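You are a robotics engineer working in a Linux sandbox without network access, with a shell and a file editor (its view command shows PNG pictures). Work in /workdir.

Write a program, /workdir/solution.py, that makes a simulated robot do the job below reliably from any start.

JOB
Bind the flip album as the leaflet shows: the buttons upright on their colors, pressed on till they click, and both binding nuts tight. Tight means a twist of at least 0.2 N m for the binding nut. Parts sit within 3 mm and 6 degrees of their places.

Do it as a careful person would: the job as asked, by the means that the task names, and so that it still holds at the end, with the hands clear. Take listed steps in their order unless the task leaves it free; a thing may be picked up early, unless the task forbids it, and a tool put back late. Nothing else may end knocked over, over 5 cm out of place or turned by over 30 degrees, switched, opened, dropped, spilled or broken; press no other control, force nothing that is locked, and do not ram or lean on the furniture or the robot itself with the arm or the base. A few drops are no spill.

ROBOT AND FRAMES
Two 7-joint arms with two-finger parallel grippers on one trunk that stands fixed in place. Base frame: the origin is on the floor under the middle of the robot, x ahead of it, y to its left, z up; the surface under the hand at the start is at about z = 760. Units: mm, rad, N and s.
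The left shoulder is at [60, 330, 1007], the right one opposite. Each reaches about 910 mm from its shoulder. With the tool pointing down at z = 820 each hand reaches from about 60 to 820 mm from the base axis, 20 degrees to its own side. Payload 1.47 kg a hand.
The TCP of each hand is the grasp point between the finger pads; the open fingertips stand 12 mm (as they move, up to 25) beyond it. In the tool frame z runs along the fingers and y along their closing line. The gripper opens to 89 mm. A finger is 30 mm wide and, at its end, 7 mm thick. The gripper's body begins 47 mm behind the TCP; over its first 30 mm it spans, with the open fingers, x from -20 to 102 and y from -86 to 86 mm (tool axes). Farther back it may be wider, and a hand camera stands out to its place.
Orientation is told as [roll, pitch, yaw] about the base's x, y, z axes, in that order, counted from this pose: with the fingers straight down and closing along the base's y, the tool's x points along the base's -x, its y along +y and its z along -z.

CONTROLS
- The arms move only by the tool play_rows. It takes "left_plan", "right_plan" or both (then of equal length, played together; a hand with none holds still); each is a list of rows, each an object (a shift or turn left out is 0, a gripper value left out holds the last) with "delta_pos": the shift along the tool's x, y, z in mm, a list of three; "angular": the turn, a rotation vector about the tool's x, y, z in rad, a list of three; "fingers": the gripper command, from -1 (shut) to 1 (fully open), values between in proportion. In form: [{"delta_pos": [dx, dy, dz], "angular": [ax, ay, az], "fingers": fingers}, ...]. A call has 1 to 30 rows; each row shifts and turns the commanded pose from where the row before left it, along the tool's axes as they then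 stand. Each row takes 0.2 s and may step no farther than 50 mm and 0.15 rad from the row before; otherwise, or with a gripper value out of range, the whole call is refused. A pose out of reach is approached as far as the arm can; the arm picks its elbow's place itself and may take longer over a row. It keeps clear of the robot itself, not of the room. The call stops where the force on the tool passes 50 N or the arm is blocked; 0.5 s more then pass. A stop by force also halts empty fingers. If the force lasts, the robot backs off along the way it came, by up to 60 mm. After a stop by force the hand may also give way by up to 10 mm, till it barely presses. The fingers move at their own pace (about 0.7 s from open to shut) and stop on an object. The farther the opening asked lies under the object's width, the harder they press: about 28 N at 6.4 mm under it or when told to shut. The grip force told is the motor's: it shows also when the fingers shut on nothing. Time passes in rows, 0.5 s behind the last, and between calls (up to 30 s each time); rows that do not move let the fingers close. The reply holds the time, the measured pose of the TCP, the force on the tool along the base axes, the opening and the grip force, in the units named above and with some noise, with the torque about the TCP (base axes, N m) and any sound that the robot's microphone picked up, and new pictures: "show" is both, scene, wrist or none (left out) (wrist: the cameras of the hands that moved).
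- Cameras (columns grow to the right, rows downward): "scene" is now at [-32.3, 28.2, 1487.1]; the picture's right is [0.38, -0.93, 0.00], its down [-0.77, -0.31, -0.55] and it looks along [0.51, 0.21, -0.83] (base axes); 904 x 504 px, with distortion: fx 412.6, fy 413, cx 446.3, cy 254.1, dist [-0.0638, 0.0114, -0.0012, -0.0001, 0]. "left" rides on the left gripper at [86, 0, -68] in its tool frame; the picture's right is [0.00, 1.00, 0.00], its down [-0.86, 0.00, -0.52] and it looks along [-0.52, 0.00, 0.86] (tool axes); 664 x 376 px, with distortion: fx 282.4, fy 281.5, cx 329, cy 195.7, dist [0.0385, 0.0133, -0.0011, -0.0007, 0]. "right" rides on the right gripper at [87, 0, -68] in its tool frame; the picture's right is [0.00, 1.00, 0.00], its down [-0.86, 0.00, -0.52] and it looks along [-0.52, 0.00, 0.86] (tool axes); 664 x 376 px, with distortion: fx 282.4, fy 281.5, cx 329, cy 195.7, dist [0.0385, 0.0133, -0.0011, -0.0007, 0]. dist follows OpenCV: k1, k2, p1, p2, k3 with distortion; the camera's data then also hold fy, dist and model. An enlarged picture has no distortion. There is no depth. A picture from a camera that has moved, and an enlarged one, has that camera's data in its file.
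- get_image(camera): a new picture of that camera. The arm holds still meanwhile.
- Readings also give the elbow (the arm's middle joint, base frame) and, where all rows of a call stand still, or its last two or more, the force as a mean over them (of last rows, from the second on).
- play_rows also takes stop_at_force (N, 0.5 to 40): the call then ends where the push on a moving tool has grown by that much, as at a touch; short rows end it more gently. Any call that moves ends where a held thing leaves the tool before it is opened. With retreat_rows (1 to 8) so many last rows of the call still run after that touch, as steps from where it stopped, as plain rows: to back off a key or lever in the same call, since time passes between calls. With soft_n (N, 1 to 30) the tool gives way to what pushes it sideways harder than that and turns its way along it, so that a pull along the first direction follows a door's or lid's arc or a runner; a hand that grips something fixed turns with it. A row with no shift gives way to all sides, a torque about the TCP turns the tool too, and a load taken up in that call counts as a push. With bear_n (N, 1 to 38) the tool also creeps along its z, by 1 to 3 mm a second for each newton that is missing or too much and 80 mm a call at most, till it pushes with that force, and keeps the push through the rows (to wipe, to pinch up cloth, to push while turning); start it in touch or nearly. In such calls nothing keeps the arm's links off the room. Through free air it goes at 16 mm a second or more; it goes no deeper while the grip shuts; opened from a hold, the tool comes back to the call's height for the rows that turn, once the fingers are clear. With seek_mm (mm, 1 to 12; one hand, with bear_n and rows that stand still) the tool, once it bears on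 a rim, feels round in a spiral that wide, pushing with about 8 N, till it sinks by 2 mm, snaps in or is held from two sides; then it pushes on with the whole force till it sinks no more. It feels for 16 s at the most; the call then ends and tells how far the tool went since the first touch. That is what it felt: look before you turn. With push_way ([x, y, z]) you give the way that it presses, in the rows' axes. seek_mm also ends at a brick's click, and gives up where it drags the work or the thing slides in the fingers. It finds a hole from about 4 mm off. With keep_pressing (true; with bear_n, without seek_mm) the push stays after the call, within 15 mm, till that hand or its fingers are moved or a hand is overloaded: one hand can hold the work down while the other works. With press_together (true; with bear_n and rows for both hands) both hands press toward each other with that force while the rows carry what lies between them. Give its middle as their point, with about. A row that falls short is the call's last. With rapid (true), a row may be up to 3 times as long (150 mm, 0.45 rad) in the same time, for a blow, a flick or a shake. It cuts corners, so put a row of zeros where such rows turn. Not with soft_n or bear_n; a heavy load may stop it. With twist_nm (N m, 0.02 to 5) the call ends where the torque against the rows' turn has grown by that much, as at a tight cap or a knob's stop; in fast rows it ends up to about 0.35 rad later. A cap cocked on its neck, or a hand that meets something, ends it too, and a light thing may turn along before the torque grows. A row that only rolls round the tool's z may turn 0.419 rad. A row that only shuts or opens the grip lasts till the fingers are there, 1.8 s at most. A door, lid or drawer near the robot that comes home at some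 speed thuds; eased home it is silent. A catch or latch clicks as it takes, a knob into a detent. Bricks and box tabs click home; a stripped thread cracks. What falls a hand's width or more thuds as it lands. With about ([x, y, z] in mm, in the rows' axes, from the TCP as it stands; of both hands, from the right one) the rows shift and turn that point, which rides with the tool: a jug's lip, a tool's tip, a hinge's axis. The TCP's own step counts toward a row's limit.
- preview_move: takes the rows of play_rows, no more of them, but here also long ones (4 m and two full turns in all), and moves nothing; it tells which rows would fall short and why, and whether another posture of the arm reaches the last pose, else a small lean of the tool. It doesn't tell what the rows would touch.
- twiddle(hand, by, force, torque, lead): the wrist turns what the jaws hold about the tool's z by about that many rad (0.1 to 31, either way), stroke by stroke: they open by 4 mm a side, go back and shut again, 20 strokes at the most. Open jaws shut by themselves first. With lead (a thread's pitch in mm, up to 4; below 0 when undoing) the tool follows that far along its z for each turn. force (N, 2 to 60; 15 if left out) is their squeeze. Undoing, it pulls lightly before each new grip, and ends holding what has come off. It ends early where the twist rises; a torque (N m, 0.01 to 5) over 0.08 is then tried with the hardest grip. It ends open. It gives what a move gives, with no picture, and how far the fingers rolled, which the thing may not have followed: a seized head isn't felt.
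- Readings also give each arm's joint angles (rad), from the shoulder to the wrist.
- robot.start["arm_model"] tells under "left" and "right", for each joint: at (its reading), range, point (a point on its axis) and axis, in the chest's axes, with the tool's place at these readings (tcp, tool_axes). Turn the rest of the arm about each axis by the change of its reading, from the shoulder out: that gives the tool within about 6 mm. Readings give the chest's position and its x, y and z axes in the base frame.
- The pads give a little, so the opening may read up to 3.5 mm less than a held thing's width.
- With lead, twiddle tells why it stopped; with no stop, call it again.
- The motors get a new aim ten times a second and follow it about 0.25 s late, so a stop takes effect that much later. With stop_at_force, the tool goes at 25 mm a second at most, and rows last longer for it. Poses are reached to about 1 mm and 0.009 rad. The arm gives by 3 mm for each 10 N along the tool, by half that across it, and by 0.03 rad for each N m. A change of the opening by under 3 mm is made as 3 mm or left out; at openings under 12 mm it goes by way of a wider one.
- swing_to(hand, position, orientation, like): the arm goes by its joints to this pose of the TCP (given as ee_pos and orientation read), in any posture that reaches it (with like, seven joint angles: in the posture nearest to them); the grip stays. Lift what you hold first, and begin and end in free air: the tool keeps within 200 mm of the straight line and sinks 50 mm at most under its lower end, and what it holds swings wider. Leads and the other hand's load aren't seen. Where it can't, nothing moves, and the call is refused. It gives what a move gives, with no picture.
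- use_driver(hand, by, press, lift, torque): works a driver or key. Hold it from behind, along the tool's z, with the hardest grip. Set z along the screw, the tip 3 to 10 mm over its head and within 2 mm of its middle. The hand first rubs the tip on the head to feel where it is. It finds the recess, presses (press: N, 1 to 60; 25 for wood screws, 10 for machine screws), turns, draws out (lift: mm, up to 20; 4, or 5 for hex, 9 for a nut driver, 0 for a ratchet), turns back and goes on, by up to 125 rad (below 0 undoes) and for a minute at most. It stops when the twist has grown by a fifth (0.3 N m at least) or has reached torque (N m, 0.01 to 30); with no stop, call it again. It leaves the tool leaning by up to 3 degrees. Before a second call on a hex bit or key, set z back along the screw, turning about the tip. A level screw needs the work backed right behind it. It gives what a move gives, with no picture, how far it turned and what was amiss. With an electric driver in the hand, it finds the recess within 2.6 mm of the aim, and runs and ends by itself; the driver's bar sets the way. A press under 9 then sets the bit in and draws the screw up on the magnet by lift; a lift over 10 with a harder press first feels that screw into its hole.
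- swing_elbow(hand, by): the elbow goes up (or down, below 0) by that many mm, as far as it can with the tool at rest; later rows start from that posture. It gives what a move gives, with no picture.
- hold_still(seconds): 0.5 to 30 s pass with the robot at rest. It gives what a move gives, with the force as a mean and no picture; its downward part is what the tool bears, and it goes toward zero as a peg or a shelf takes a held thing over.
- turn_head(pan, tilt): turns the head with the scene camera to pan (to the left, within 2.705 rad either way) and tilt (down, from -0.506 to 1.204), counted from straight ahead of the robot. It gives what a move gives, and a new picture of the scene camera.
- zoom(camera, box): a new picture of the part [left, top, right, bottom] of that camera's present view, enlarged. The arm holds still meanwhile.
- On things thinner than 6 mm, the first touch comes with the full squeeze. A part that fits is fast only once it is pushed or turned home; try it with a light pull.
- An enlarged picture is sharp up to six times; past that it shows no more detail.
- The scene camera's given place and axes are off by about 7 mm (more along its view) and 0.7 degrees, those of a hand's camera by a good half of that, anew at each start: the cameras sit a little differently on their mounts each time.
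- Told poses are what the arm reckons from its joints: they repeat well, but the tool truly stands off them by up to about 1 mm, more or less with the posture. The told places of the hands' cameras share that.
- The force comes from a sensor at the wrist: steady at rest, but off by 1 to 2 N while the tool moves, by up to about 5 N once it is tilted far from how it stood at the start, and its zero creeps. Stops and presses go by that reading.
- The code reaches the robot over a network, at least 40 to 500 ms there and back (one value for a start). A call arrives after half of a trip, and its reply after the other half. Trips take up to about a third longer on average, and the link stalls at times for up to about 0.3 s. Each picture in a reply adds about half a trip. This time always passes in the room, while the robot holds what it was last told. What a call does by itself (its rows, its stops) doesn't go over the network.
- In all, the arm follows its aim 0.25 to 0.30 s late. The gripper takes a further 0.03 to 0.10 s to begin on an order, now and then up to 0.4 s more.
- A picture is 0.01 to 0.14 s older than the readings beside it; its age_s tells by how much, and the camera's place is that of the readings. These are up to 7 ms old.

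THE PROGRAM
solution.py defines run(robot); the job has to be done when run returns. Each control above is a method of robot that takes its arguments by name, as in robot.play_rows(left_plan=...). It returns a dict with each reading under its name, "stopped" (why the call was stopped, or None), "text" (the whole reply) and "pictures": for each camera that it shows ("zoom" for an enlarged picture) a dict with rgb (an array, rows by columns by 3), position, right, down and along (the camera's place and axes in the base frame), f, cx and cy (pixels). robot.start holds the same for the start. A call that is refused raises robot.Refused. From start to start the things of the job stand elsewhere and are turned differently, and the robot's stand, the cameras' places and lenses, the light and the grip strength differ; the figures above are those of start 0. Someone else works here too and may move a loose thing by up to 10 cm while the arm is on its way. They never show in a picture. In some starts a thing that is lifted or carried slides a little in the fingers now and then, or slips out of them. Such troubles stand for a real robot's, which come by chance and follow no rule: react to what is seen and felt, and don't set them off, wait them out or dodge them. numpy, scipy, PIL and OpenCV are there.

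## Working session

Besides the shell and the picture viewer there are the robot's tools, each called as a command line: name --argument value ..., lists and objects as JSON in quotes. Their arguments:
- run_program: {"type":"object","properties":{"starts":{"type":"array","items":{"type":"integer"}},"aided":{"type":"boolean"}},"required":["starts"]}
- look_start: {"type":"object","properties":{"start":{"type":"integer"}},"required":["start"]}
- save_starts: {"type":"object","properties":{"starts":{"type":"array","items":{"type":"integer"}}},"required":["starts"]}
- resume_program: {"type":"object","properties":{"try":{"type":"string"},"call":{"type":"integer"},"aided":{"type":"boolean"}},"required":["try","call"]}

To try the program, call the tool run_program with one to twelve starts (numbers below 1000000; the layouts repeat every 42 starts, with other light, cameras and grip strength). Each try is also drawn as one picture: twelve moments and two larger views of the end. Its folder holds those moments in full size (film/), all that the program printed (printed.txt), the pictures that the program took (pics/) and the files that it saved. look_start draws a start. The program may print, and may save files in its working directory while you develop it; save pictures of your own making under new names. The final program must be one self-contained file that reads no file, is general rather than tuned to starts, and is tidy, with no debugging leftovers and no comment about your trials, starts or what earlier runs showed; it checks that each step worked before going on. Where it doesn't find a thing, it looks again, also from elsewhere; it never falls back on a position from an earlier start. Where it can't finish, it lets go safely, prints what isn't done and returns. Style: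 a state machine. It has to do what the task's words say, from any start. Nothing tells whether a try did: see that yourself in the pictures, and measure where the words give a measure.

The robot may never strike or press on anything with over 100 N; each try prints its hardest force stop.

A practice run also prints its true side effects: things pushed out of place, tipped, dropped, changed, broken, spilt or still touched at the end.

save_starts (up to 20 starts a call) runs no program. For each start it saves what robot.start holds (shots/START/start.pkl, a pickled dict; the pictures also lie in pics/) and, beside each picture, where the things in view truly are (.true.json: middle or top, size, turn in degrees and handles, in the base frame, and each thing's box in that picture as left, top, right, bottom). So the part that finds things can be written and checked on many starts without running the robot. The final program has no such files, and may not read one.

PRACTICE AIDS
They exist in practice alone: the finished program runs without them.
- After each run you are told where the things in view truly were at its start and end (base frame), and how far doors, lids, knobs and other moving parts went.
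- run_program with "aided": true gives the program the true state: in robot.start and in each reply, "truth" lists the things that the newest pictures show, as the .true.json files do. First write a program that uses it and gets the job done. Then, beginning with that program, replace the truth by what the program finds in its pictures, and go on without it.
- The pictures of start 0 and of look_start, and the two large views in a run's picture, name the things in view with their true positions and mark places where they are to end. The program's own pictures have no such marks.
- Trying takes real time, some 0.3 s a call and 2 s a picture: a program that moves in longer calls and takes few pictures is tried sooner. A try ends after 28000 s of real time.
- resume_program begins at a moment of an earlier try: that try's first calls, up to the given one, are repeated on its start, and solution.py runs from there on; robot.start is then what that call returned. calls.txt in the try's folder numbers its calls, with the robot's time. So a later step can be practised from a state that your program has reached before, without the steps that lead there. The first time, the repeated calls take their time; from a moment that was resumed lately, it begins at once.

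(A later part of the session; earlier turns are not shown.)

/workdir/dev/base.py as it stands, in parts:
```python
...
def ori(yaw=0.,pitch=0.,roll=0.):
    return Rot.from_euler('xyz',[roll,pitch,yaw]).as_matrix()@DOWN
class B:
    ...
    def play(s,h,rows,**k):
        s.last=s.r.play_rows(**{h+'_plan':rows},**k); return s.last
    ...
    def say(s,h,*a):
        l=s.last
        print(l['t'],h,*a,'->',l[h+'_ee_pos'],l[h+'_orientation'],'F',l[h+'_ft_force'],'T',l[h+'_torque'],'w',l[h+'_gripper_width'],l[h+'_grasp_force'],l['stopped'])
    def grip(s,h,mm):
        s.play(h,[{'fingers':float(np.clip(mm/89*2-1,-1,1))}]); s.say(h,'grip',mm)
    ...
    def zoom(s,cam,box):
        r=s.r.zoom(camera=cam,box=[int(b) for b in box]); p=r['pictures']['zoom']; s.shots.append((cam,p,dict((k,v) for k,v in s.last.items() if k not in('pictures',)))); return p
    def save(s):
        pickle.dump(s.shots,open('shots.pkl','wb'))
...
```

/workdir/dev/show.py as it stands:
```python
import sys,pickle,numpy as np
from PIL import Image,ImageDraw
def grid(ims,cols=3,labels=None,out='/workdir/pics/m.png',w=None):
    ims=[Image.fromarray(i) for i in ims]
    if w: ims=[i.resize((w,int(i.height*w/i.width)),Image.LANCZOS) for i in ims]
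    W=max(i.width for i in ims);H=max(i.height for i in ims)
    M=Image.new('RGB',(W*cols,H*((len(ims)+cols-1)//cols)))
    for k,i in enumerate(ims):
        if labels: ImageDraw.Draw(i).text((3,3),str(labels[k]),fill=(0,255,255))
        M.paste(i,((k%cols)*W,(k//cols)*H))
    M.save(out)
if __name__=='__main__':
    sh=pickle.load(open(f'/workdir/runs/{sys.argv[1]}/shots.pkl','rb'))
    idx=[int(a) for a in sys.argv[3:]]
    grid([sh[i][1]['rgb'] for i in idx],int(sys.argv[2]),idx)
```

View /workdir/start0/pics/000_scene.png

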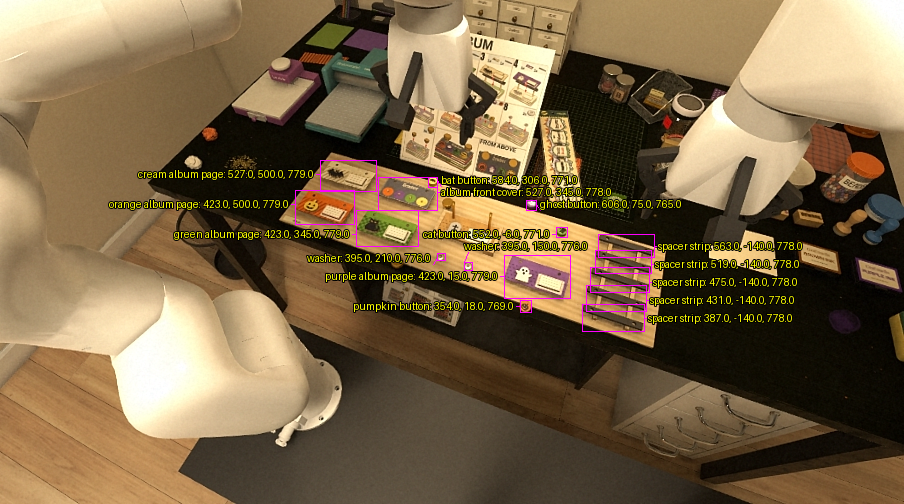

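```bash
cd /workdir; ls pics | head -80; cat dev/ortho.py; python3 -c "
import pickle
for s in range(20):
    import json,glob
    f=glob.glob(f'shots/{s}/pics/*scene*.true.json')
    t=json.load(open(f[0]))
    if s==0: print(json.dumps(t)[:2500])
"
```

```text
m.png
m0.png
m1.png
m12.png
m18.png
m6.png
import sys; sys.path.insert(0,'/workdir/dev')
from base import *
def ortho(pic,x0,x1,y0,y1,z,res):
    xs=np.arange(x1,x0,-res); ys=np.arange(y1,y0,-res)
    P=np.stack(np.broadcast_arrays(xs[:,None],ys[None,:],z),-1)
    uv=proj(pic,P).astype(np.float32)
    H,W=pic['rgb'].shape[:2]
    ok=(uv[...,0]>=0)&(uv[...,0]<W-1)&(uv[...,1]>=0)&(uv[...,1]<H-1)
    return cv2.remap(pic['rgb'],uv[...,0],uv[...,1],cv2.INTER_CUBIC),ok
if __name__=='__main__':
    from PIL import Image
    out=[]
    for s in sys.argv[1:]:
        sh=pickle.load(open(f'/workdir/runs/{s}/shots.pkl','rb')); tr=pickle.load(open(f'/workdir/runs/{s}/truth.pkl','rb'))
        c=[t for t in tr if t['name']=='purple album page'][0]['centre']; ox,oy=c[0]-423,c[1]-15
        M=None
        for k in (1,3,2):
            im,ok=ortho(sh[k][1],330+ox,640+ox,-260+oy,610+oy,772.,0.5)
            if M is None: M=im
            else: M[ok]=im[ok]
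        out.append(M)
    Image.fromarray(np.vstack(out)).save('/workdir/pics/m.png')
{"time_s": 0.0, "things": [{"name": "spacer strip", "centre": [387.0, -140.0, 778.0], "size": [112.0, 14.0, 6.0], "yaw": -90.0, "tilt": 0, "foot_top_z": [775.0, 781.0], "box": [582, 304, 644, 331]}, {"name": "green album page", "centre": [423.0, 345.0, 779.0], "size": [120.0, 58.0, 8.0], "yaw": -90.0, "tilt": 0, "foot_top_z": [775.0, 783.0], "box": [356, 210, 418, 246]}, {"name": "spacer strip", "centre": [431.0, -140.0, 778.0], "size": [112.0, 14.0, 6.0], "yaw": -90.0, "tilt": 0, "foot_top_z": [775.0, 781.0], "box": [586, 285, 646, 311]}, {"name": "cream album page", "centre": [527.0, 500.0, 779.0], "size": [120.0, 58.0, 8.0], "yaw": -90.0, "tilt": 0, "foot_top_z": [775.0, 783.0], "box": [320, 160, 376, 191]}, {"name": "spacer strip", "centre": [475.0, -140.0, 778.0], "size": [112.0, 14.0, 6.0], "yaw": -90.0, "tilt": 0, "foot_top_z": [775.0, 781.0], "box": [590, 267, 649, 292]}, {"name": "purple album page", "centre": [423.0, 15.0, 779.0], "size": [120.0, 58.0, 8.0], "yaw": -90.0, "tilt": 0, "foot_top_z": [775.0, 783.0], "box": [504, 255, 570, 298]}, {"name": "spacer strip", "centre": [519.0, -140.0, 778.0], "size": [112.0, 14.0, 6.0], "yaw": -90.0, "tilt": 0, "foot_top_z": [775.0, 781.0], "box": [595, 250, 651, 273]}, {"name": "orange album page", "centre": [423.0, 500.0, 779.0], "size": [120.0, 58.0, 8.0], "yaw": -90.0, "tilt": 0, "foot_top_z": [775.0, 783.0], "box": [295, 190, 354, 224]}, {"name": "spacer strip", "centre": [563.0, -140.0, 778.0], "size": [112.0, 14.0, 6.0], "yaw": -90.0, "tilt": 0, "foot_top_z": [775.0, 781.0], "box": [598, 234, 654, 257]}, {"name": "album front cover", "centre": [527.0, 345.0, 778.0], "size": [120.0, 58.0, 7.0], "yaw": -90.0, "tilt": 0, "foot_top_z":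 [775.0, 782.0], "box": [378, 177, 437, 210]}, {"name": "washer", "centre": [395.0, 210.0, 776.0], "size": [17.0, 17.0, 4.0], "yaw": -90.0, "tilt": 0, "foot_top_z": [774.0, 778.0], "box": [437, 253, 445, 260]}, {"name": "washer", "centre": [395.0, 150.0, 776.0], "size": [17.0, 17.0, 4.0], "yaw": -90.0, "tilt": 0, "foot_top_z": [774.0, 778.0], "box": [464, 262, 472, 270]}, {"name": "pumpkin button", "centre": [354.0, 18.0, 769.0], "size": [22.0, 22.0, 10.0], "yaw": -111.0, "tilt": 26, "foot_top_z": [758.0, 780.0], "box": [520, 300, 531, 312]}, {"name": "ghost button", "centre": [606.0, 75.0, 765.0], "size": [22.0, 22.0, 10.0], "yaw": 5.0, "tilt": 0, "foot_top_z": [760.0, 770.0], "box": [526, 200, 536, 210]}, {"name": "cat button", "centre": [552.0, -6.0, 771.0], "size": [22
```

```bash
cd /workdir; python3 dev/show.py 006_start0 3 1 5 13 17 23 27 29 31 33 45 47 49
```

```text
(no output)
```

View /workdir/pics/m.png

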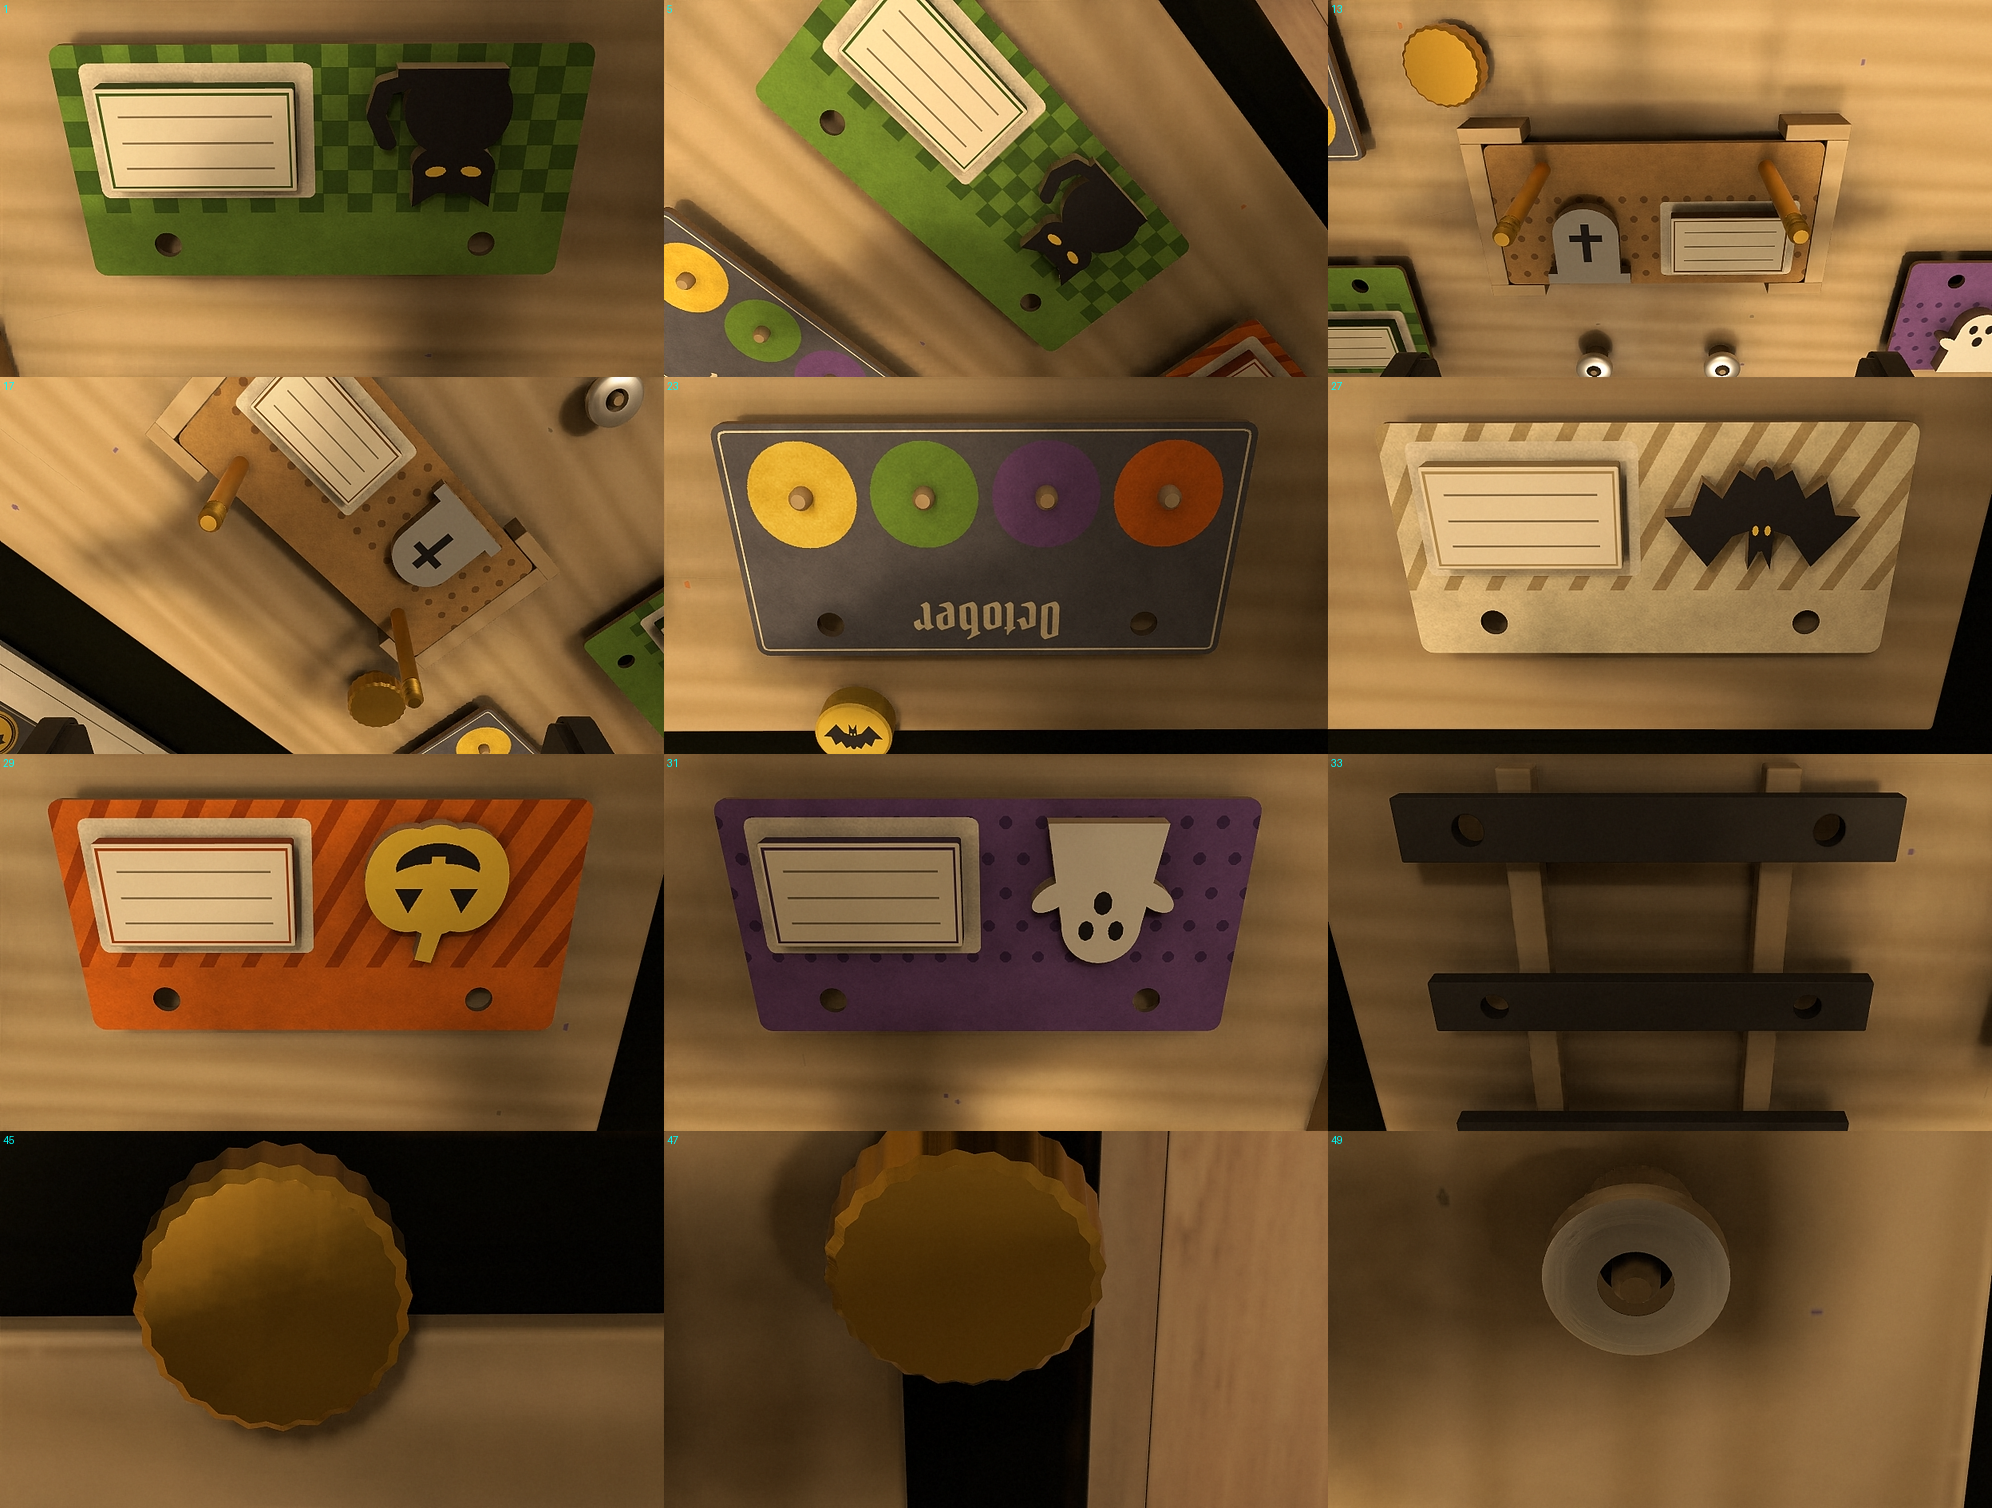

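```bash
cd /workdir; python3 dev/ortho.py 005_start0 005_start3 005_start8; ls runs/002_start1/pics runs/003_start0/pics runs/004_start0/pics; cat dev/t6.py | head -60
```

```text
runs/002_start1/pics:
000_left.json
000_left.png
000_right.json
000_right.png
000_scene.json
000_scene.png

runs/003_start0/pics:
000_left.json
000_left.png
000_right.json
000_right.png
000_scene.json
000_scene.png
002_scene.json
002_scene.png
003_zoom.json
003_zoom.png
004_zoom.json
004_zoom.png
005_zoom.json
005_zoom.png
006_zoom.json
006_zoom.png
007_zoom.json
007_zoom.png
008_zoom.json
008_zoom.png

runs/004_start0/pics:
000_left.json
000_left.png
000_right.json
000_right.png
000_scene.json
000_scene.png
003_left.json
003_left.png
006_zoom.json
006_zoom.png
007_zoom.json
007_zoom.png
009_left.json
009_left.png
010_zoom.json
010_zoom.png
014_left.json
014_left.png
015_zoom.json
015_zoom.png
018_left.json
018_left.png
019_zoom.json
019_zoom.png
022_left.json
022_left.png
023_zoom.json
023_zoom.png
024_zoom.json
024_zoom.png
025_zoom.json
025_zoom.png
029_right.json
029_right.png
030_zoom.json
030_zoom.png
from fit0 import *
from show import grid
sh=pickle.load(open('/workdir/runs/006_start0/shots.pkl','rb'))
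s4=pickle.load(open('/workdir/runs/004_start0/shots.pkl','rb'))
e=np.load('e0.npy')
for i in list(range(0,38,2))+[44,46,48,50]:
    a,b=V(sh[i]),V(sh[i],'ee'); print(b.pt,np.round(a.pt-b.pt,2),np.round(Rot.from_matrix(a.Rt@b.Rt.T).as_rotvec()*1000,1))
def tri(obs):
    A=np.zeros((3,3));b=np.zeros(3)
    for v,(u,w) in obs:
        R,c=v.cam(e); d=R@np.array([(u-v.p['cx'])/v.p['f'],(w-v.p['cy'])/v.p['f'],1]); d/=np.linalg.norm(d); M=np.eye(3)-np.outer(d,d); A+=M; b+=M@c
    return np.linalg.solve(A,b)
vs=[V(sh[i]) for i in (13,15,21,19)]
def model(x,i,v):
    P,T=circle(x[:3],x[3],48); return P,T,e
print(solve(vs,model,[531,247.4,785,12],reaches=(8,5,3,3)))
# leaflet from head zoom
s3=dict(position=np.array([-32.3, 28.2, 1487.1]),right=np.array([0.3756, -0.9268, 0.0]),down=np.array([-0.7721, -0.3129, -0.5532]),along=np.array([0.5127, 0.2078, -0.8331]),f=1191.6,cx=351.8,cy=691.5)
def ray(u,v): return s3['along']+(u-s3['cx'])/s3['f']*s3['right']+(v-s3['cy'])/s3['f']*s3['down']
def atz(u,v,z): d=ray(u,v); return s3['position']+d*(z-s3['position'][2])/d[2]
def aty(u,v,y): d=ray(u,v); return s3['position']+d*(y-s3['position'][1])/d[1]
a=atz(218,414,763); b=atz(565,505,763); print(a,b,aty(267,14,a[1]),aty(672,92,b[1]), atz(313,481,776))
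```

View /workdir/pics/m.png

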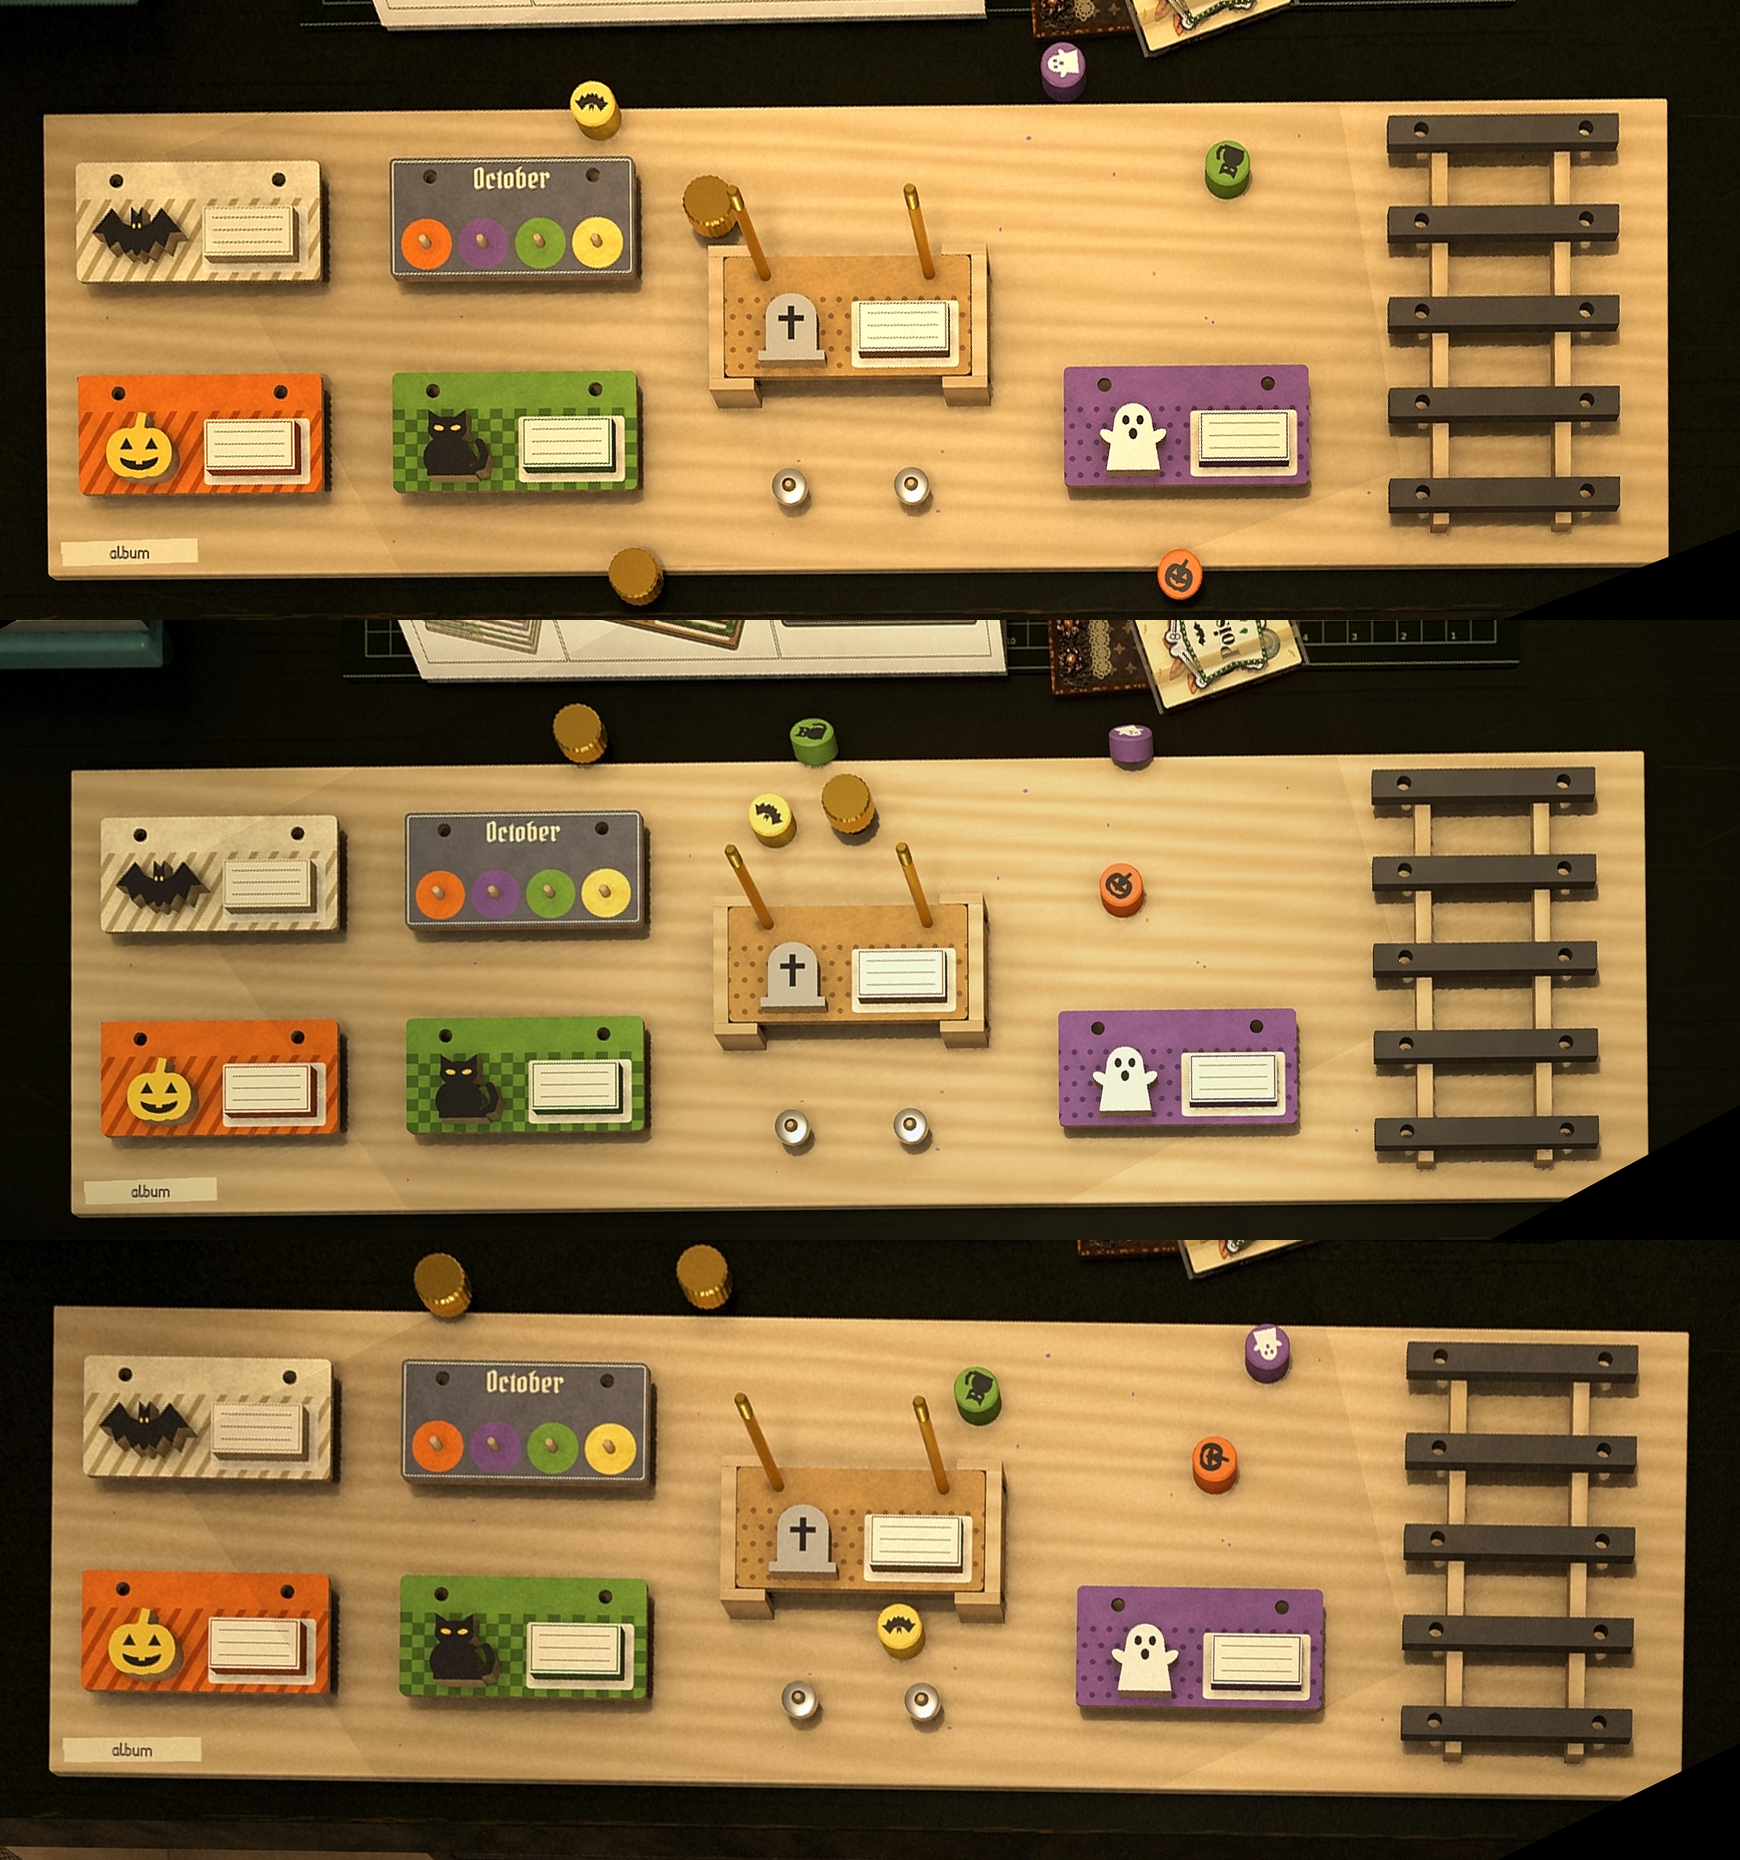

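```bash
cd /workdir; cat > dev/phys.py <<'EOF'
def tip(w): return 12+np.sqrt(55**2-(w/2-9)**2)-42.04
class C(B):
    def __init__(s,robot):
        B.__init__(s,robot); s.aim={h:B.pose(s,h) for h in('left','right')}
    def pose(s,h): return s.aim[h]
    def move(s,h,p,R=None,step=40,fingers=None,**k):
        R=s.aim[h][1] if R is None else R
        rows=s.rows(h,p,R,step,fingers=fingers)
        while rows:
            s.play(h,rows[:30],**k); rows=rows[30:]
        s.aim[h]=(np.array(p,float),R)
        if s.last['stopped'] or 'bear_n' in k: s.aim[h]=(B.pose(s,h)[0],R)
        s.say(h,'move',np.round(p,1))
        if k: print('   TEXT',s.last['text'].replace('\n',' | ')[:260], [ (a,s.last[a]) for a in s.last if 'sound' in a])
    def z(s,h,z,**k):
        p=s.aim[h][0].copy(); p[2]=z; s.move(h,p,**k)
    def pick(s,h,xy,ztip,w,op,yaw=np.pi/2,R=None):
        R=ori(yaw) if R is None else R
        P=np.array([xy[0],xy[1],ztip])-R[:,2]*tip(w)
        s.z(h,885); s.move(h,[P[0],P[1],885],R,fingers=op/44.5-1)
        s.move(h,P-R[:,2]*25); s.move(h,P,step=10); s.grip(h,w-7); s.move(h,P-R[:,2]*15,step=10); s.z(h,885)
    def put(s,h,xy,ztip,w,op,yaw=np.pi/2,F=8,above=845):
        s.move(h,[xy[0],xy[1],885],ori(yaw)); s.z(h,above+tip(w)); s.zoom(h,[130,130,530,356])
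        s.z(h,ztip+tip(w)-3,step=4,stop_at_force=F); s.zoom(h,[130,130,530,356])
        s.grip(h,op); s.z(h,885)
def run(robot):
    b=C(robot); h='left'
    b.move('right',[330,-540,1060],ori(0))
    top=782.1
    for k,pg in enumerate([(423,345),(527,500),(423,15),(423,500),(527,345)]):
        print('--- spacer',k)
        b.pick(h,(387+44*k,-140),776,14,26); b.put(h,(495,180),top+1,14,18); top+=6
        print('--- page',k)
        b.pick(h,pg,771.5,58,70); b.put(h,(475,180),top-3.5,58,66,above=840); top+=3
    b.zoom(h,[130,50,530,276])
    b.save()
EOF
cat dev/base.py dev/phys.py > solution.py; python3 -c "
import json,glob
for t in json.load(open(glob.glob('shots/0/pics/*scene*.true.json')[0]))['things'][12:]: print(t)"
```

```text
{'name': 'pumpkin button', 'centre': [354.0, 18.0, 769.0], 'size': [22.0, 22.0, 10.0], 'yaw': -111.0, 'tilt': 26, 'foot_top_z': [758.0, 780.0], 'box': [520, 300, 531, 312]}
{'name': 'ghost button', 'centre': [606.0, 75.0, 765.0], 'size': [22.0, 22.0, 10.0], 'yaw': 5.0, 'tilt': 0, 'foot_top_z': [760.0, 770.0], 'box': [526, 200, 536, 210]}
{'name': 'cat button', 'centre': [552.0, -6.0, 771.0], 'size': [22.0, 22.0, 10.0], 'yaw': 70.0, 'tilt': 0, 'foot_top_z': [766.0, 776.0], 'box': [556, 227, 567, 237]}
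{'name': 'bat button', 'centre': [584.0, 306.0, 771.0], 'size': [22.0, 22.0, 10.0], 'yaw': 86.0, 'tilt': 0, 'foot_top_z': [766.0, 776.0], 'box': [428, 177, 437, 187]}
```

run_program --starts '[0]' --aided true

```text
start 0: the program ran to its end; ended at 204 s after 142 calls; force stops 0; side effects: none; picture: runs/009_start0/film.png
truly, at the start (base frame, mm): spacer strip middle [387.0, -140.0, 778.0], turned -90.0 degrees; green album page middle [423.0, 345.0, 779.0], turned -90.0 degrees; spacer strip middle [431.0, -140.0, 778.0], turned -90.0 degrees; cream album page middle [527.0, 500.0, 779.0], turned -90.0 degrees; spacer strip middle [475.0, -140.0, 778.0], turned -90.0 degrees; purple album page middle [423.0, 15.0, 779.0], turned -90.0 degrees; spacer strip middle [519.0, -140.0, 778.0], turned -90.0 degrees; orange album page middle [423.0, 500.0, 779.0], turned -90.0 degrees; spacer strip middle [563.0, -140.0, 778.0], turned -90.0 degrees; album front cover middle [527.0, 345.0, 778.0], turned -90.0 degrees; washer middle [395.0, 210.0, 776.0], turned -90.0 degrees; washer middle [395.0, 150.0, 776.0], turned -90.0 degrees; pumpkin button middle [354.0, 18.0, 769.0], turned -111.0 degrees; ghost button middle [606.0, 75.0, 765.0], turned 5.0 degrees; cat button middle [552.0, -6.0, 771.0], turned 70.0 degrees; bat button middle [584.0, 306.0, 771.0], turned 86.0 degrees
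truly, at the end (base frame, mm): spacer strip middle [495.0, 180.0, 784.0], turned -90.0 degrees; green album page middle [474.0, 180.0, 791.0], turned -90.0 degrees; spacer strip middle [494.0, 180.0, 792.0], turned -90.0 degrees; cream album page middle [474.0, 180.0, 799.0], turned -90.0 degrees; spacer strip middle [494.0, 180.0, 799.0], turned -90.0 degrees; purple album page middle [475.0, 180.0, 806.0], turned -90.0 degrees; spacer strip middle [495.0, 181.0, 807.0], turned -90.0 degrees; orange album page middle [475.0, 179.0, 814.0], turned -90.0 degrees; spacer strip middle [495.0, 180.0, 815.0], turned -90.0 degrees; album front cover middle [475.0, 180.0, 822.0], turned -90.0 degrees; washer middle [395.0, 210.0, 776.0], turned -90.0 degrees; washer middle [395.0, 150.0, 776.0], turned -90.0 degrees; pumpkin button middle [354.0, 18.0, 769.0], turned -111.0 degrees; ghost button middle [606.0, 75.0, 765.0], turned 5.0 degrees; cat button middle [552.0, -6.0, 771.0], turned 70.0 degrees; bat button middle [584.0, 306.0, 771.0], turned 86.0 degrees
4, -0.01, -0.01] w 14.0 28.6 None
   TEXT t: 183.2 | left_ee_pos: [494.5, 180.9, 842.2] | left_orientation: [0.003, -0.002, 1.574] | left_ft_force: [0.0, 0.4, 0.2] | left_torque: [-0.04, -0.01, -0.01] | left_gripper_width: 14.0 | left_grasp_force: 28.6 | left_joint angles: [0.485, 0.15, -0.155, 2.25,  []
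184.7 left grip 18 -> [494.4, 180.9, 842.2] [0.003, -0.002, 1.574] F [-0.2, 0.2, 0.1] T [-0.03, -0.03, -0.01] w 18.0 0.1 None
185.9 left move [495. 180. 885.] -> [494.4, 180.9, 886.0] [0.002, -0.002, 1.574] F [-0.2, 0.3, -0.1] T [-0.04, -0.05, -0.01] w 18.0 0.0 None
--- page 4
186.8 left move [495. 180. 885.] -> [494.6, 181.0, 885.9] [0.003, -0.002, 1.574] F [-0.2, 0.5, -0.1] T [-0.06, -0.03, -0.01] w 18.0 0.1 None
188.6 left move [527. 345. 885.] -> [526.1, 346.3, 885.9] [0.004, -0.002, 1.567] F [0.1, 0.2, 0.4] T [-0.02, 0.01, -0.01] w 70.4 0.1 None
189.8 left move [527.  345.  817.7] -> [527.0, 346.1, 818.8] [0.004, -0.002, 1.569] F [0.2, -0.1, 0.1] T [0.03, 0.02, -0.02] w 70.4 0.2 None
191.2 left move [527.  345.  792.7] -> [525.8, 346.3, 793.9] [0.004, -0.004, 1.569] F [-0.6, 0.1, 0.8] T [0.0, -0.09, -0.01] w 70.4 0.0 None
193.0 left grip 51 -> [525.8, 346.2, 794.2] [0.002, -0.004, 1.569] F [-0.4, -0.1, 1.0] T [0.02, -0.07, -0.01] w 58.0 27.4 None
194.2 left move [527.  345.  807.7] -> [526.1, 346.3, 809.1] [0.002, -0.004, 1.569] F [-0.1, 0.1, 0.3] T [0.01, -0.02, -0.02] w 58.0 27.3 None
195.4 left move [527. 345. 885.] -> [526.0, 345.8, 885.7] [0.004, -0.004, 1.569] F [0.2, -0.5, -0.2] T [0.09, 0.06, -0.01] w 58.0 27.0 None
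197.1 left move [475 180 885] -> [474.2, 181.2, 886.3] [0.0, 0.003, 1.571] F [0.0, -0.2, -0.1] T [0.03, 0.01, -0.01] w 58.0 27.2 None
198.1 left move [475.  180.  861.2] -> [474.3, 180.5, 863.0] [-0.002, 0.003, 1.571] F [0.3, 0.1, 0.0] T [-0.02, 0.04, -0.01] w 58.0 27.3 None
200.4 left move [475.  180.  838.8] -> [474.8, 181.1, 840.3] [0.0, 0.003, 1.571] F [-0.1, 0.1, 0.4] T [0.0, -0.01, 0.0] w 58.0 27.7 None
   TEXT t: 200.4 | left_ee_pos: [474.8, 181.1, 840.3] | left_orientation: [0.0, 0.003, 1.571] | left_ft_force: [-0.1, 0.1, 0.4] | left_torque: [0.0, -0.01, 0.0] | left_gripper_width: 58.0 | left_grasp_force: 27.7 | left_joint angles: [0.496, 0.098, -0.152, 2.327, 0.02 []
201.9 left grip 66 -> [474.8, 181.0, 840.6] [0.0, 0.003, 1.571] F [-0.1, -0.1, 0.6] T [0.02, -0.03, 0.0] w 66.0 0.1 None
203.1 left move [475. 180. 885.] -> [474.3, 181.3, 886.6] [-0.002, 0.003, 1.571] F [0.3, -0.2, -0.2] T [0.04, 0.04, -0.01] w 66.0 0.1 None
```

```bash
cd /workdir; grep -v TEXT runs/009_start0/printed.txt | cut -c1-170 | sed -n '1,50p'; grep TEXT runs/009_start0/printed.txt | cut -c1-150;  python3 dev/show.py 009_start0 3 0 1 2 3 4 5 18 19 20; head -c 600 runs/009_start0/calls.txt
```

```text
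3.1 right move [ 330 -540 1060] -> [329.7, -540.0, 1059.7] [0.0, 0.002, -0.003] F [0.0, 0.2, 0.4] T [-0.03, 0.01, 0.0] w 88.8 0.1 None
--- spacer 0
5.2 left move [407.8 218.7 885. ] -> [407.1, 218.5, 884.8] [0.0, 0.002, 0.0] F [0.2, 0.3, 0.2] T [-0.04, 0.03, 0.01] w 88.8 0.0 None
8.4 left move [ 387. -140.  885.] -> [387.5, -140.7, 885.1] [0.005, -0.002, 1.575] F [0.7, -0.4, 0.3] T [0.06, 0.08, 0.0] w 25.6 0.0 None
9.6 left move [ 387.  -140.   825.9] -> [387.4, -139.7, 826.1] [0.005, -0.002, 1.573] F [0.6, 0.0, 0.2] T [0.0, 0.07, 0.0] w 25.6 0.0 None
11.0 left move [ 387.  -140.   800.9] -> [387.5, -140.2, 801.6] [0.005, 0.0, 1.571] F [-0.2, -0.2, -0.3] T [0.03, -0.03, 0.0] w 25.6 0.1 None
13.0 left grip 7 -> [387.3, -140.2, 801.6] [0.002, -0.002, 1.573] F [0.0, -0.1, 0.1] T [0.01, 0.0, 0.0] w 14.0 27.9 None
14.2 left move [ 387.  -140.   815.9] -> [387.3, -139.9, 816.9] [0.002, 0.0, 1.573] F [0.0, 0.2, -0.2] T [-0.03, -0.01, 0.0] w 14.0 27.7 None
15.4 left move [ 387. -140.  885.] -> [386.8, -139.7, 884.9] [0.003, -0.002, 1.573] F [-0.1, 0.0, -0.5] T [0.03, -0.01, 0.0] w 14.0 28.1 None
18.1 left move [495 180 885] -> [495.0, 181.1, 885.2] [0.003, 0.0, 1.573] F [0.2, 0.1, -0.2] T [-0.01, 0.03, 0.0] w 14.0 27.6 None
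19.1 left move [495.  180.  869.9] -> [494.8, 180.2, 870.2] [0.002, -0.002, 1.573] F [0.0, 0.1, 0.0] T [-0.02, 0.0, 0.0] w 14.0 27.5 None
23.7 left move [495. 180. 805.] -> [495.5, 180.0, 807.4] [0.002, -0.002, 1.573] F [-0.9, -0.2, 3.1] T [0.07, 0.03, 0.01] w 14.0 27.9 None
25.1 left grip 18 -> [494.8, 180.6, 806.2] [0.003, -0.002, 1.573] F [0.1, 0.0, 0.6] T [-0.03, 0.02, 0.01] w 18.0 0.1 None
26.4 left move [495. 180. 885.] -> [494.6, 181.0, 885.4] [0.002, -0.002, 1.573] F [-0.2, 0.2, -0.4] T [-0.02, -0.02, 0.01] w 18.0 0.2 None
--- page 0
27.4 left move [495. 180. 885.] -> [494.9, 180.7, 885.4] [0.002, -0.002, 1.573] F [0.0, 0.2, 0.0] T [-0.03, -0.01, 0.0] w 18.0 0.1 None
29.1 left move [423. 345. 885.] -> [422.3, 345.7, 885.7] [-0.002, 0.005, 1.573] F [0.1, 0.2, 0.2] T [-0.01, 0.01, 0.01] w 70.4 0.1 None
30.3 left move [423.  345.  817.7] -> [422.3, 346.2, 818.5] [0.004, 0.002, 1.571] F [0.0, 0.1, 0.4] T [-0.02, 0.0, 0.0] w 70.4 0.0 None
31.7 left move [423.  345.  792.7] -> [422.1, 345.6, 793.4] [0.002, 0.002, 1.571] F [0.3, -0.2, 0.1] T [0.03, 0.04, 0.0] w 70.4 0.0 None
33.7 left grip 51 -> [422.1, 345.7, 793.6] [0.0, 0.004, 1.571] F [0.5, -0.2, 0.2] T [0.02, 0.07, 0.0] w 58.0 27.3 None
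34.8 left move [423.  345.  807.7] -> [422.4, 345.8, 808.3] [0.0, 0.004, 1.571] F [0.2, -0.4, -0.4] T [0.06, 0.03, 0.0] w 58.0 27.1 None
36.0 left move [423. 345. 885.] -> [422.4, 345.4, 885.4] [0.0, 0.002, 1.571] F [0.5, 0.5, -0.4] T [-0.07, 0.07, 0.0] w 58.0 27.8 None
37.9 left move [475 180 885] -> [475.2, 180.3, 885.3] [0.0, 0.004, 1.571] F [-0.1, 0.1, 0.0] T [-0.02, -0.01, 0.0] w 58.0 27.9 None
38.9 left move [475.  180.  861.2] -> [474.9, 180.8, 862.5] [0.0, 0.004, 1.571] F [-0.1, 0.0, -0.5] T [0.0, 0.0, -0.01] w 58.0 27.1 None
43.0 left move [475.  180.  802.8] -> [475.2, 180.6, 805.4] [-0.003, 0.003, 1.572] F [-1.0, 0.7, 4.3] T [-0.03, -0.03, 0.01] w 58.0 27.0 None
44.9 left grip 66 -> [475.3, 180.6, 805.5] [-0.003, 0.003, 1.572] F [0.2, 0.4, -0.1] T [-0.06, 0.02, 0.01] w 66.0 0.1 None
46.3 left move [475. 180. 885.] -> [474.5, 180.3, 886.2] [0.0, 0.0, 1.571] F [0.2, 0.0, -0.2] T [0.0, 0.03, 0.0] w 66.0 0.1 None
--- spacer 1
47.2 left move [475. 180. 885.] -> [474.7, 180.5, 885.6] [0.003, 0.0, 1.573] F [0.0, 0.0, -0.2] T [0.01, 0.01, -0.01] w 66.0 0.1 None
50.0 left move [ 431. -140.  885.] -> [431.0, -139.7, 885.3] [0.003, -0.002, 1.573] F [0.1, 0.4, 0.0] T [-0.03, 0.02, 0.01] w 26.0 0.0 None
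51.2 left move [ 431.  -140.   825.9] -> [431.2, -140.5, 827.3] [0.002, 0.0, 1.571] F [0.1, -0.3, 0.0] T [0.04, 0.01, 0.0] w 26.0 0.0 None
52.6 left move [ 431.  -140.   800.9] -> [431.3, -140.0, 802.3] [0.003, 0.0, 1.571] F [0.0, 0.0, 0.6] T [0.0, 0.0, 0.0] w 26.0 0.2 None
54.6 left grip 7 -> [431.2, -139.8, 801.9] [0.003, 0.0, 1.573] F [-0.1, 0.1, 0.4] T [-0.02, -0.01, 0.0] w 14.0 27.6 None
55.8 left move [ 431.  -140.   815.9] -> [431.0, -139.6, 817.2] [0.003, 0.0, 1.571] F [0.3, 0.3, 0.0] T [-0.05, 0.05, -0.01] w 14.0 28.0 None
57.1 left move [ 431. -140.  885.] -> [431.4, -139.7, 885.8] [0.003, 0.0, 1.571] F [0.5, 0.0, -0.2] T [0.0, 0.08, 0.0] w 14.0 28.0 None
59.7 left move [495 180 885] -> [494.0, 180.8, 885.6] [0.003, 0.0, 1.573] F [0.1, 0.3, 0.1] T [-0.03, 0.02, 0.0] w 14.0 27.3 None
60.7 left move [495.  180.  869.9] -> [494.6, 180.1, 870.9] [0.003, 0.0, 1.571] F [0.0, -0.1, 0.3] T [0.03, 0.01, 0.0] w 14.0 27.4 None
64.6 left move [495. 180. 814.] -> [494.9, 180.2, 815.5] [0.003, 0.0, 1.571] F [-0.5, 0.1, 2.4] T [0.05, 0.04, -0.01] w 14.0 27.8 None
66.1 left grip 18 -> [494.7, 180.5, 814.3] [0.003, 0.0, 1.573] F [0.3, -0.2, -0.1] T [0.03, 0.04, 0.0] w 18.0 0.1 None
67.3 left move [495. 180. 885.] -> [494.1, 180.8, 885.9] [0.002, 0.0, 1.573] F [-0.2, 0.2, -0.5] T [-0.02, -0.02, -0.01] w 18.0 0.0 None
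--- page 1
68.3 left move [495. 180. 885.] -> [494.4, 180.6, 886.1] [0.003, 0.0, 1.573] F [0.1, 0.1, -0.4] T [-0.01, 0.01, -0.01] w 18.0 0.1 None
70.8 left move [527. 500. 885.] -> [527.0, 501.0, 885.7] [0.003, 0.0, 1.571] F [0.5, -0.1, 0.1] T [0.02, 0.06, -0.01] w 70.0 0.1 None
72.0 left move [527.  500.  817.7] -> [526.7, 501.1, 818.0] [0.005, -0.002, 1.571] F [0.3, -0.1, 0.0] T [0.01, 0.03, -0.01] w 70.0 0.1 None
73.4 left move [527.  500.  792.7] -> [526.7, 500.9, 792.9] [0.003, -0.002, 1.571] F [0.0, -0.1, 0.2] T [0.02, 0.01, -0.01] w 70.0 0.0 None
75.2 left grip 51 -> [526.6, 500.8, 793.2] [0.003, -0.002, 1.571] F [0.1, 0.0, 0.2] T [0.01, 0.01, -0.01] w 58.0 27.3 None
76.5 left move [527.  500.  807.7] -> [526.3, 501.0, 808.4] [0.003, -0.002, 1.571] F [0.0, -0.3, -0.1] T [0.05, 0.0, -0.01] w 58.0 27.2 None
77.7 left move [527. 500. 885.] -> [525.9, 500.8, 886.0] [0.003, -0.002, 1.571] F [0.0, 0.1, 0.0] T [-0.01, 0.0, -0.01] w 58.0 27.0 None
80.5 left move [475 180 885] -> [474.2, 180.2, 885.6] [0.0, 0.003, 1.571] F [-0.1, 0.2, 0.3] T [-0.03, -0.02, 0.0] w 58.0 27.0 None
81.5 left move [475.  180.  861.2] -> [475.1, 180.8, 862.0] [0.0, 0.003, 1.573] F [-0.2, -0.3, -0.5] T [0.05, -0.03, -0.01] w 58.0 27.1 None
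   TEXT t: 23.7 | left_ee_pos: [495.5, 180.0, 807.4] | left_orientation: [0.002, -0.002, 1.573] | left_ft_force: [-0.9, -0.2, 3.1] | left_torque: [0.0
   TEXT t: 43.0 | left_ee_pos: [475.2, 180.6, 805.4] | left_orientation: [-0.003, 0.003, 1.572] | left_ft_force: [-1.0, 0.7, 4.3] | left_torque: [-0.0
   TEXT t: 64.6 | left_ee_pos: [494.9, 180.2, 815.5] | left_orientation: [0.003, 0.0, 1.571] | left_ft_force: [-0.5, 0.1, 2.4] | left_torque: [0.05, 0
   TEXT t: 85.3 | left_ee_pos: [475.1, 180.5, 813.2] | left_orientation: [-0.001, 0.0, 1.572] | left_ft_force: [-0.1, -0.1, 1.9] | left_torque: [0.12,
   TEXT t: 106.0 | left_ee_pos: [494.6, 180.7, 824.0] | left_orientation: [0.002, -0.002, 1.573] | left_ft_force: [-0.1, -0.3, 0.2] | left_torque: [0.
   TEXT t: 124.6 | left_ee_pos: [474.8, 181.0, 821.6] | left_orientation: [0.003, 0.0, 1.573] | left_ft_force: [-0.2, 0.2, 0.5] | left_torque: [-0.02,
   TEXT t: 144.4 | left_ee_pos: [494.4, 181.0, 832.6] | left_orientation: [0.003, 0.0, 1.572] | left_ft_force: [0.3, 0.0, 0.1] | left_torque: [0.01, 0
   TEXT t: 163.9 | left_ee_pos: [474.9, 180.7, 830.7] | left_orientation: [0.002, 0.004, 1.573] | left_ft_force: [-0.1, -0.1, -0.3] | left_torque: [0.
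   TEXT t: 183.2 | left_ee_pos: [494.5, 180.9, 842.2] | left_orientation: [0.003, -0.002, 1.574] | left_ft_force: [0.0, 0.4, 0.2] | left_torque: [-0.0
   TEXT t: 200.4 | left_ee_pos: [474.8, 181.1, 840.3] | left_orientation: [0.0, 0.003, 1.571] | left_ft_force: [-0.1, 0.1, 0.4] | left_torque: [0.0, -
1 3.1 s play_rows
2 5.2 s play_rows
3 8.4 s play_rows
4 9.6 s play_rows
5 11.0 s play_rows
6 13.0 s play_rows
7 14.2 s play_rows
8 15.4 s play_rows
9 18.1 s play_rows
10 19.1 s play_rows
11 19.4 s zoom
12 23.7 s play_rows
13 23.9 s zoom
14 25.1 s play_rows
15 26.4 s play_rows
16 27.4 s play_rows
17 29.1 s play_rows
18 30.3 s play_rows
19 31.7 s play_rows
20 33.7 s play_rows
21 34.8 s play_rows
22 36.0 s play_rows
23 37.9 s play_rows
24 38.9 s play_rows
25 39.1 s zoom
26 43.0 s play_rows
27 43.2 s zoom
28 44.9 s play_rows
29 46.3 s play_rows
30 47.2 s play_rows
31 50.0 s play_rows
32 51.2 s pla
```

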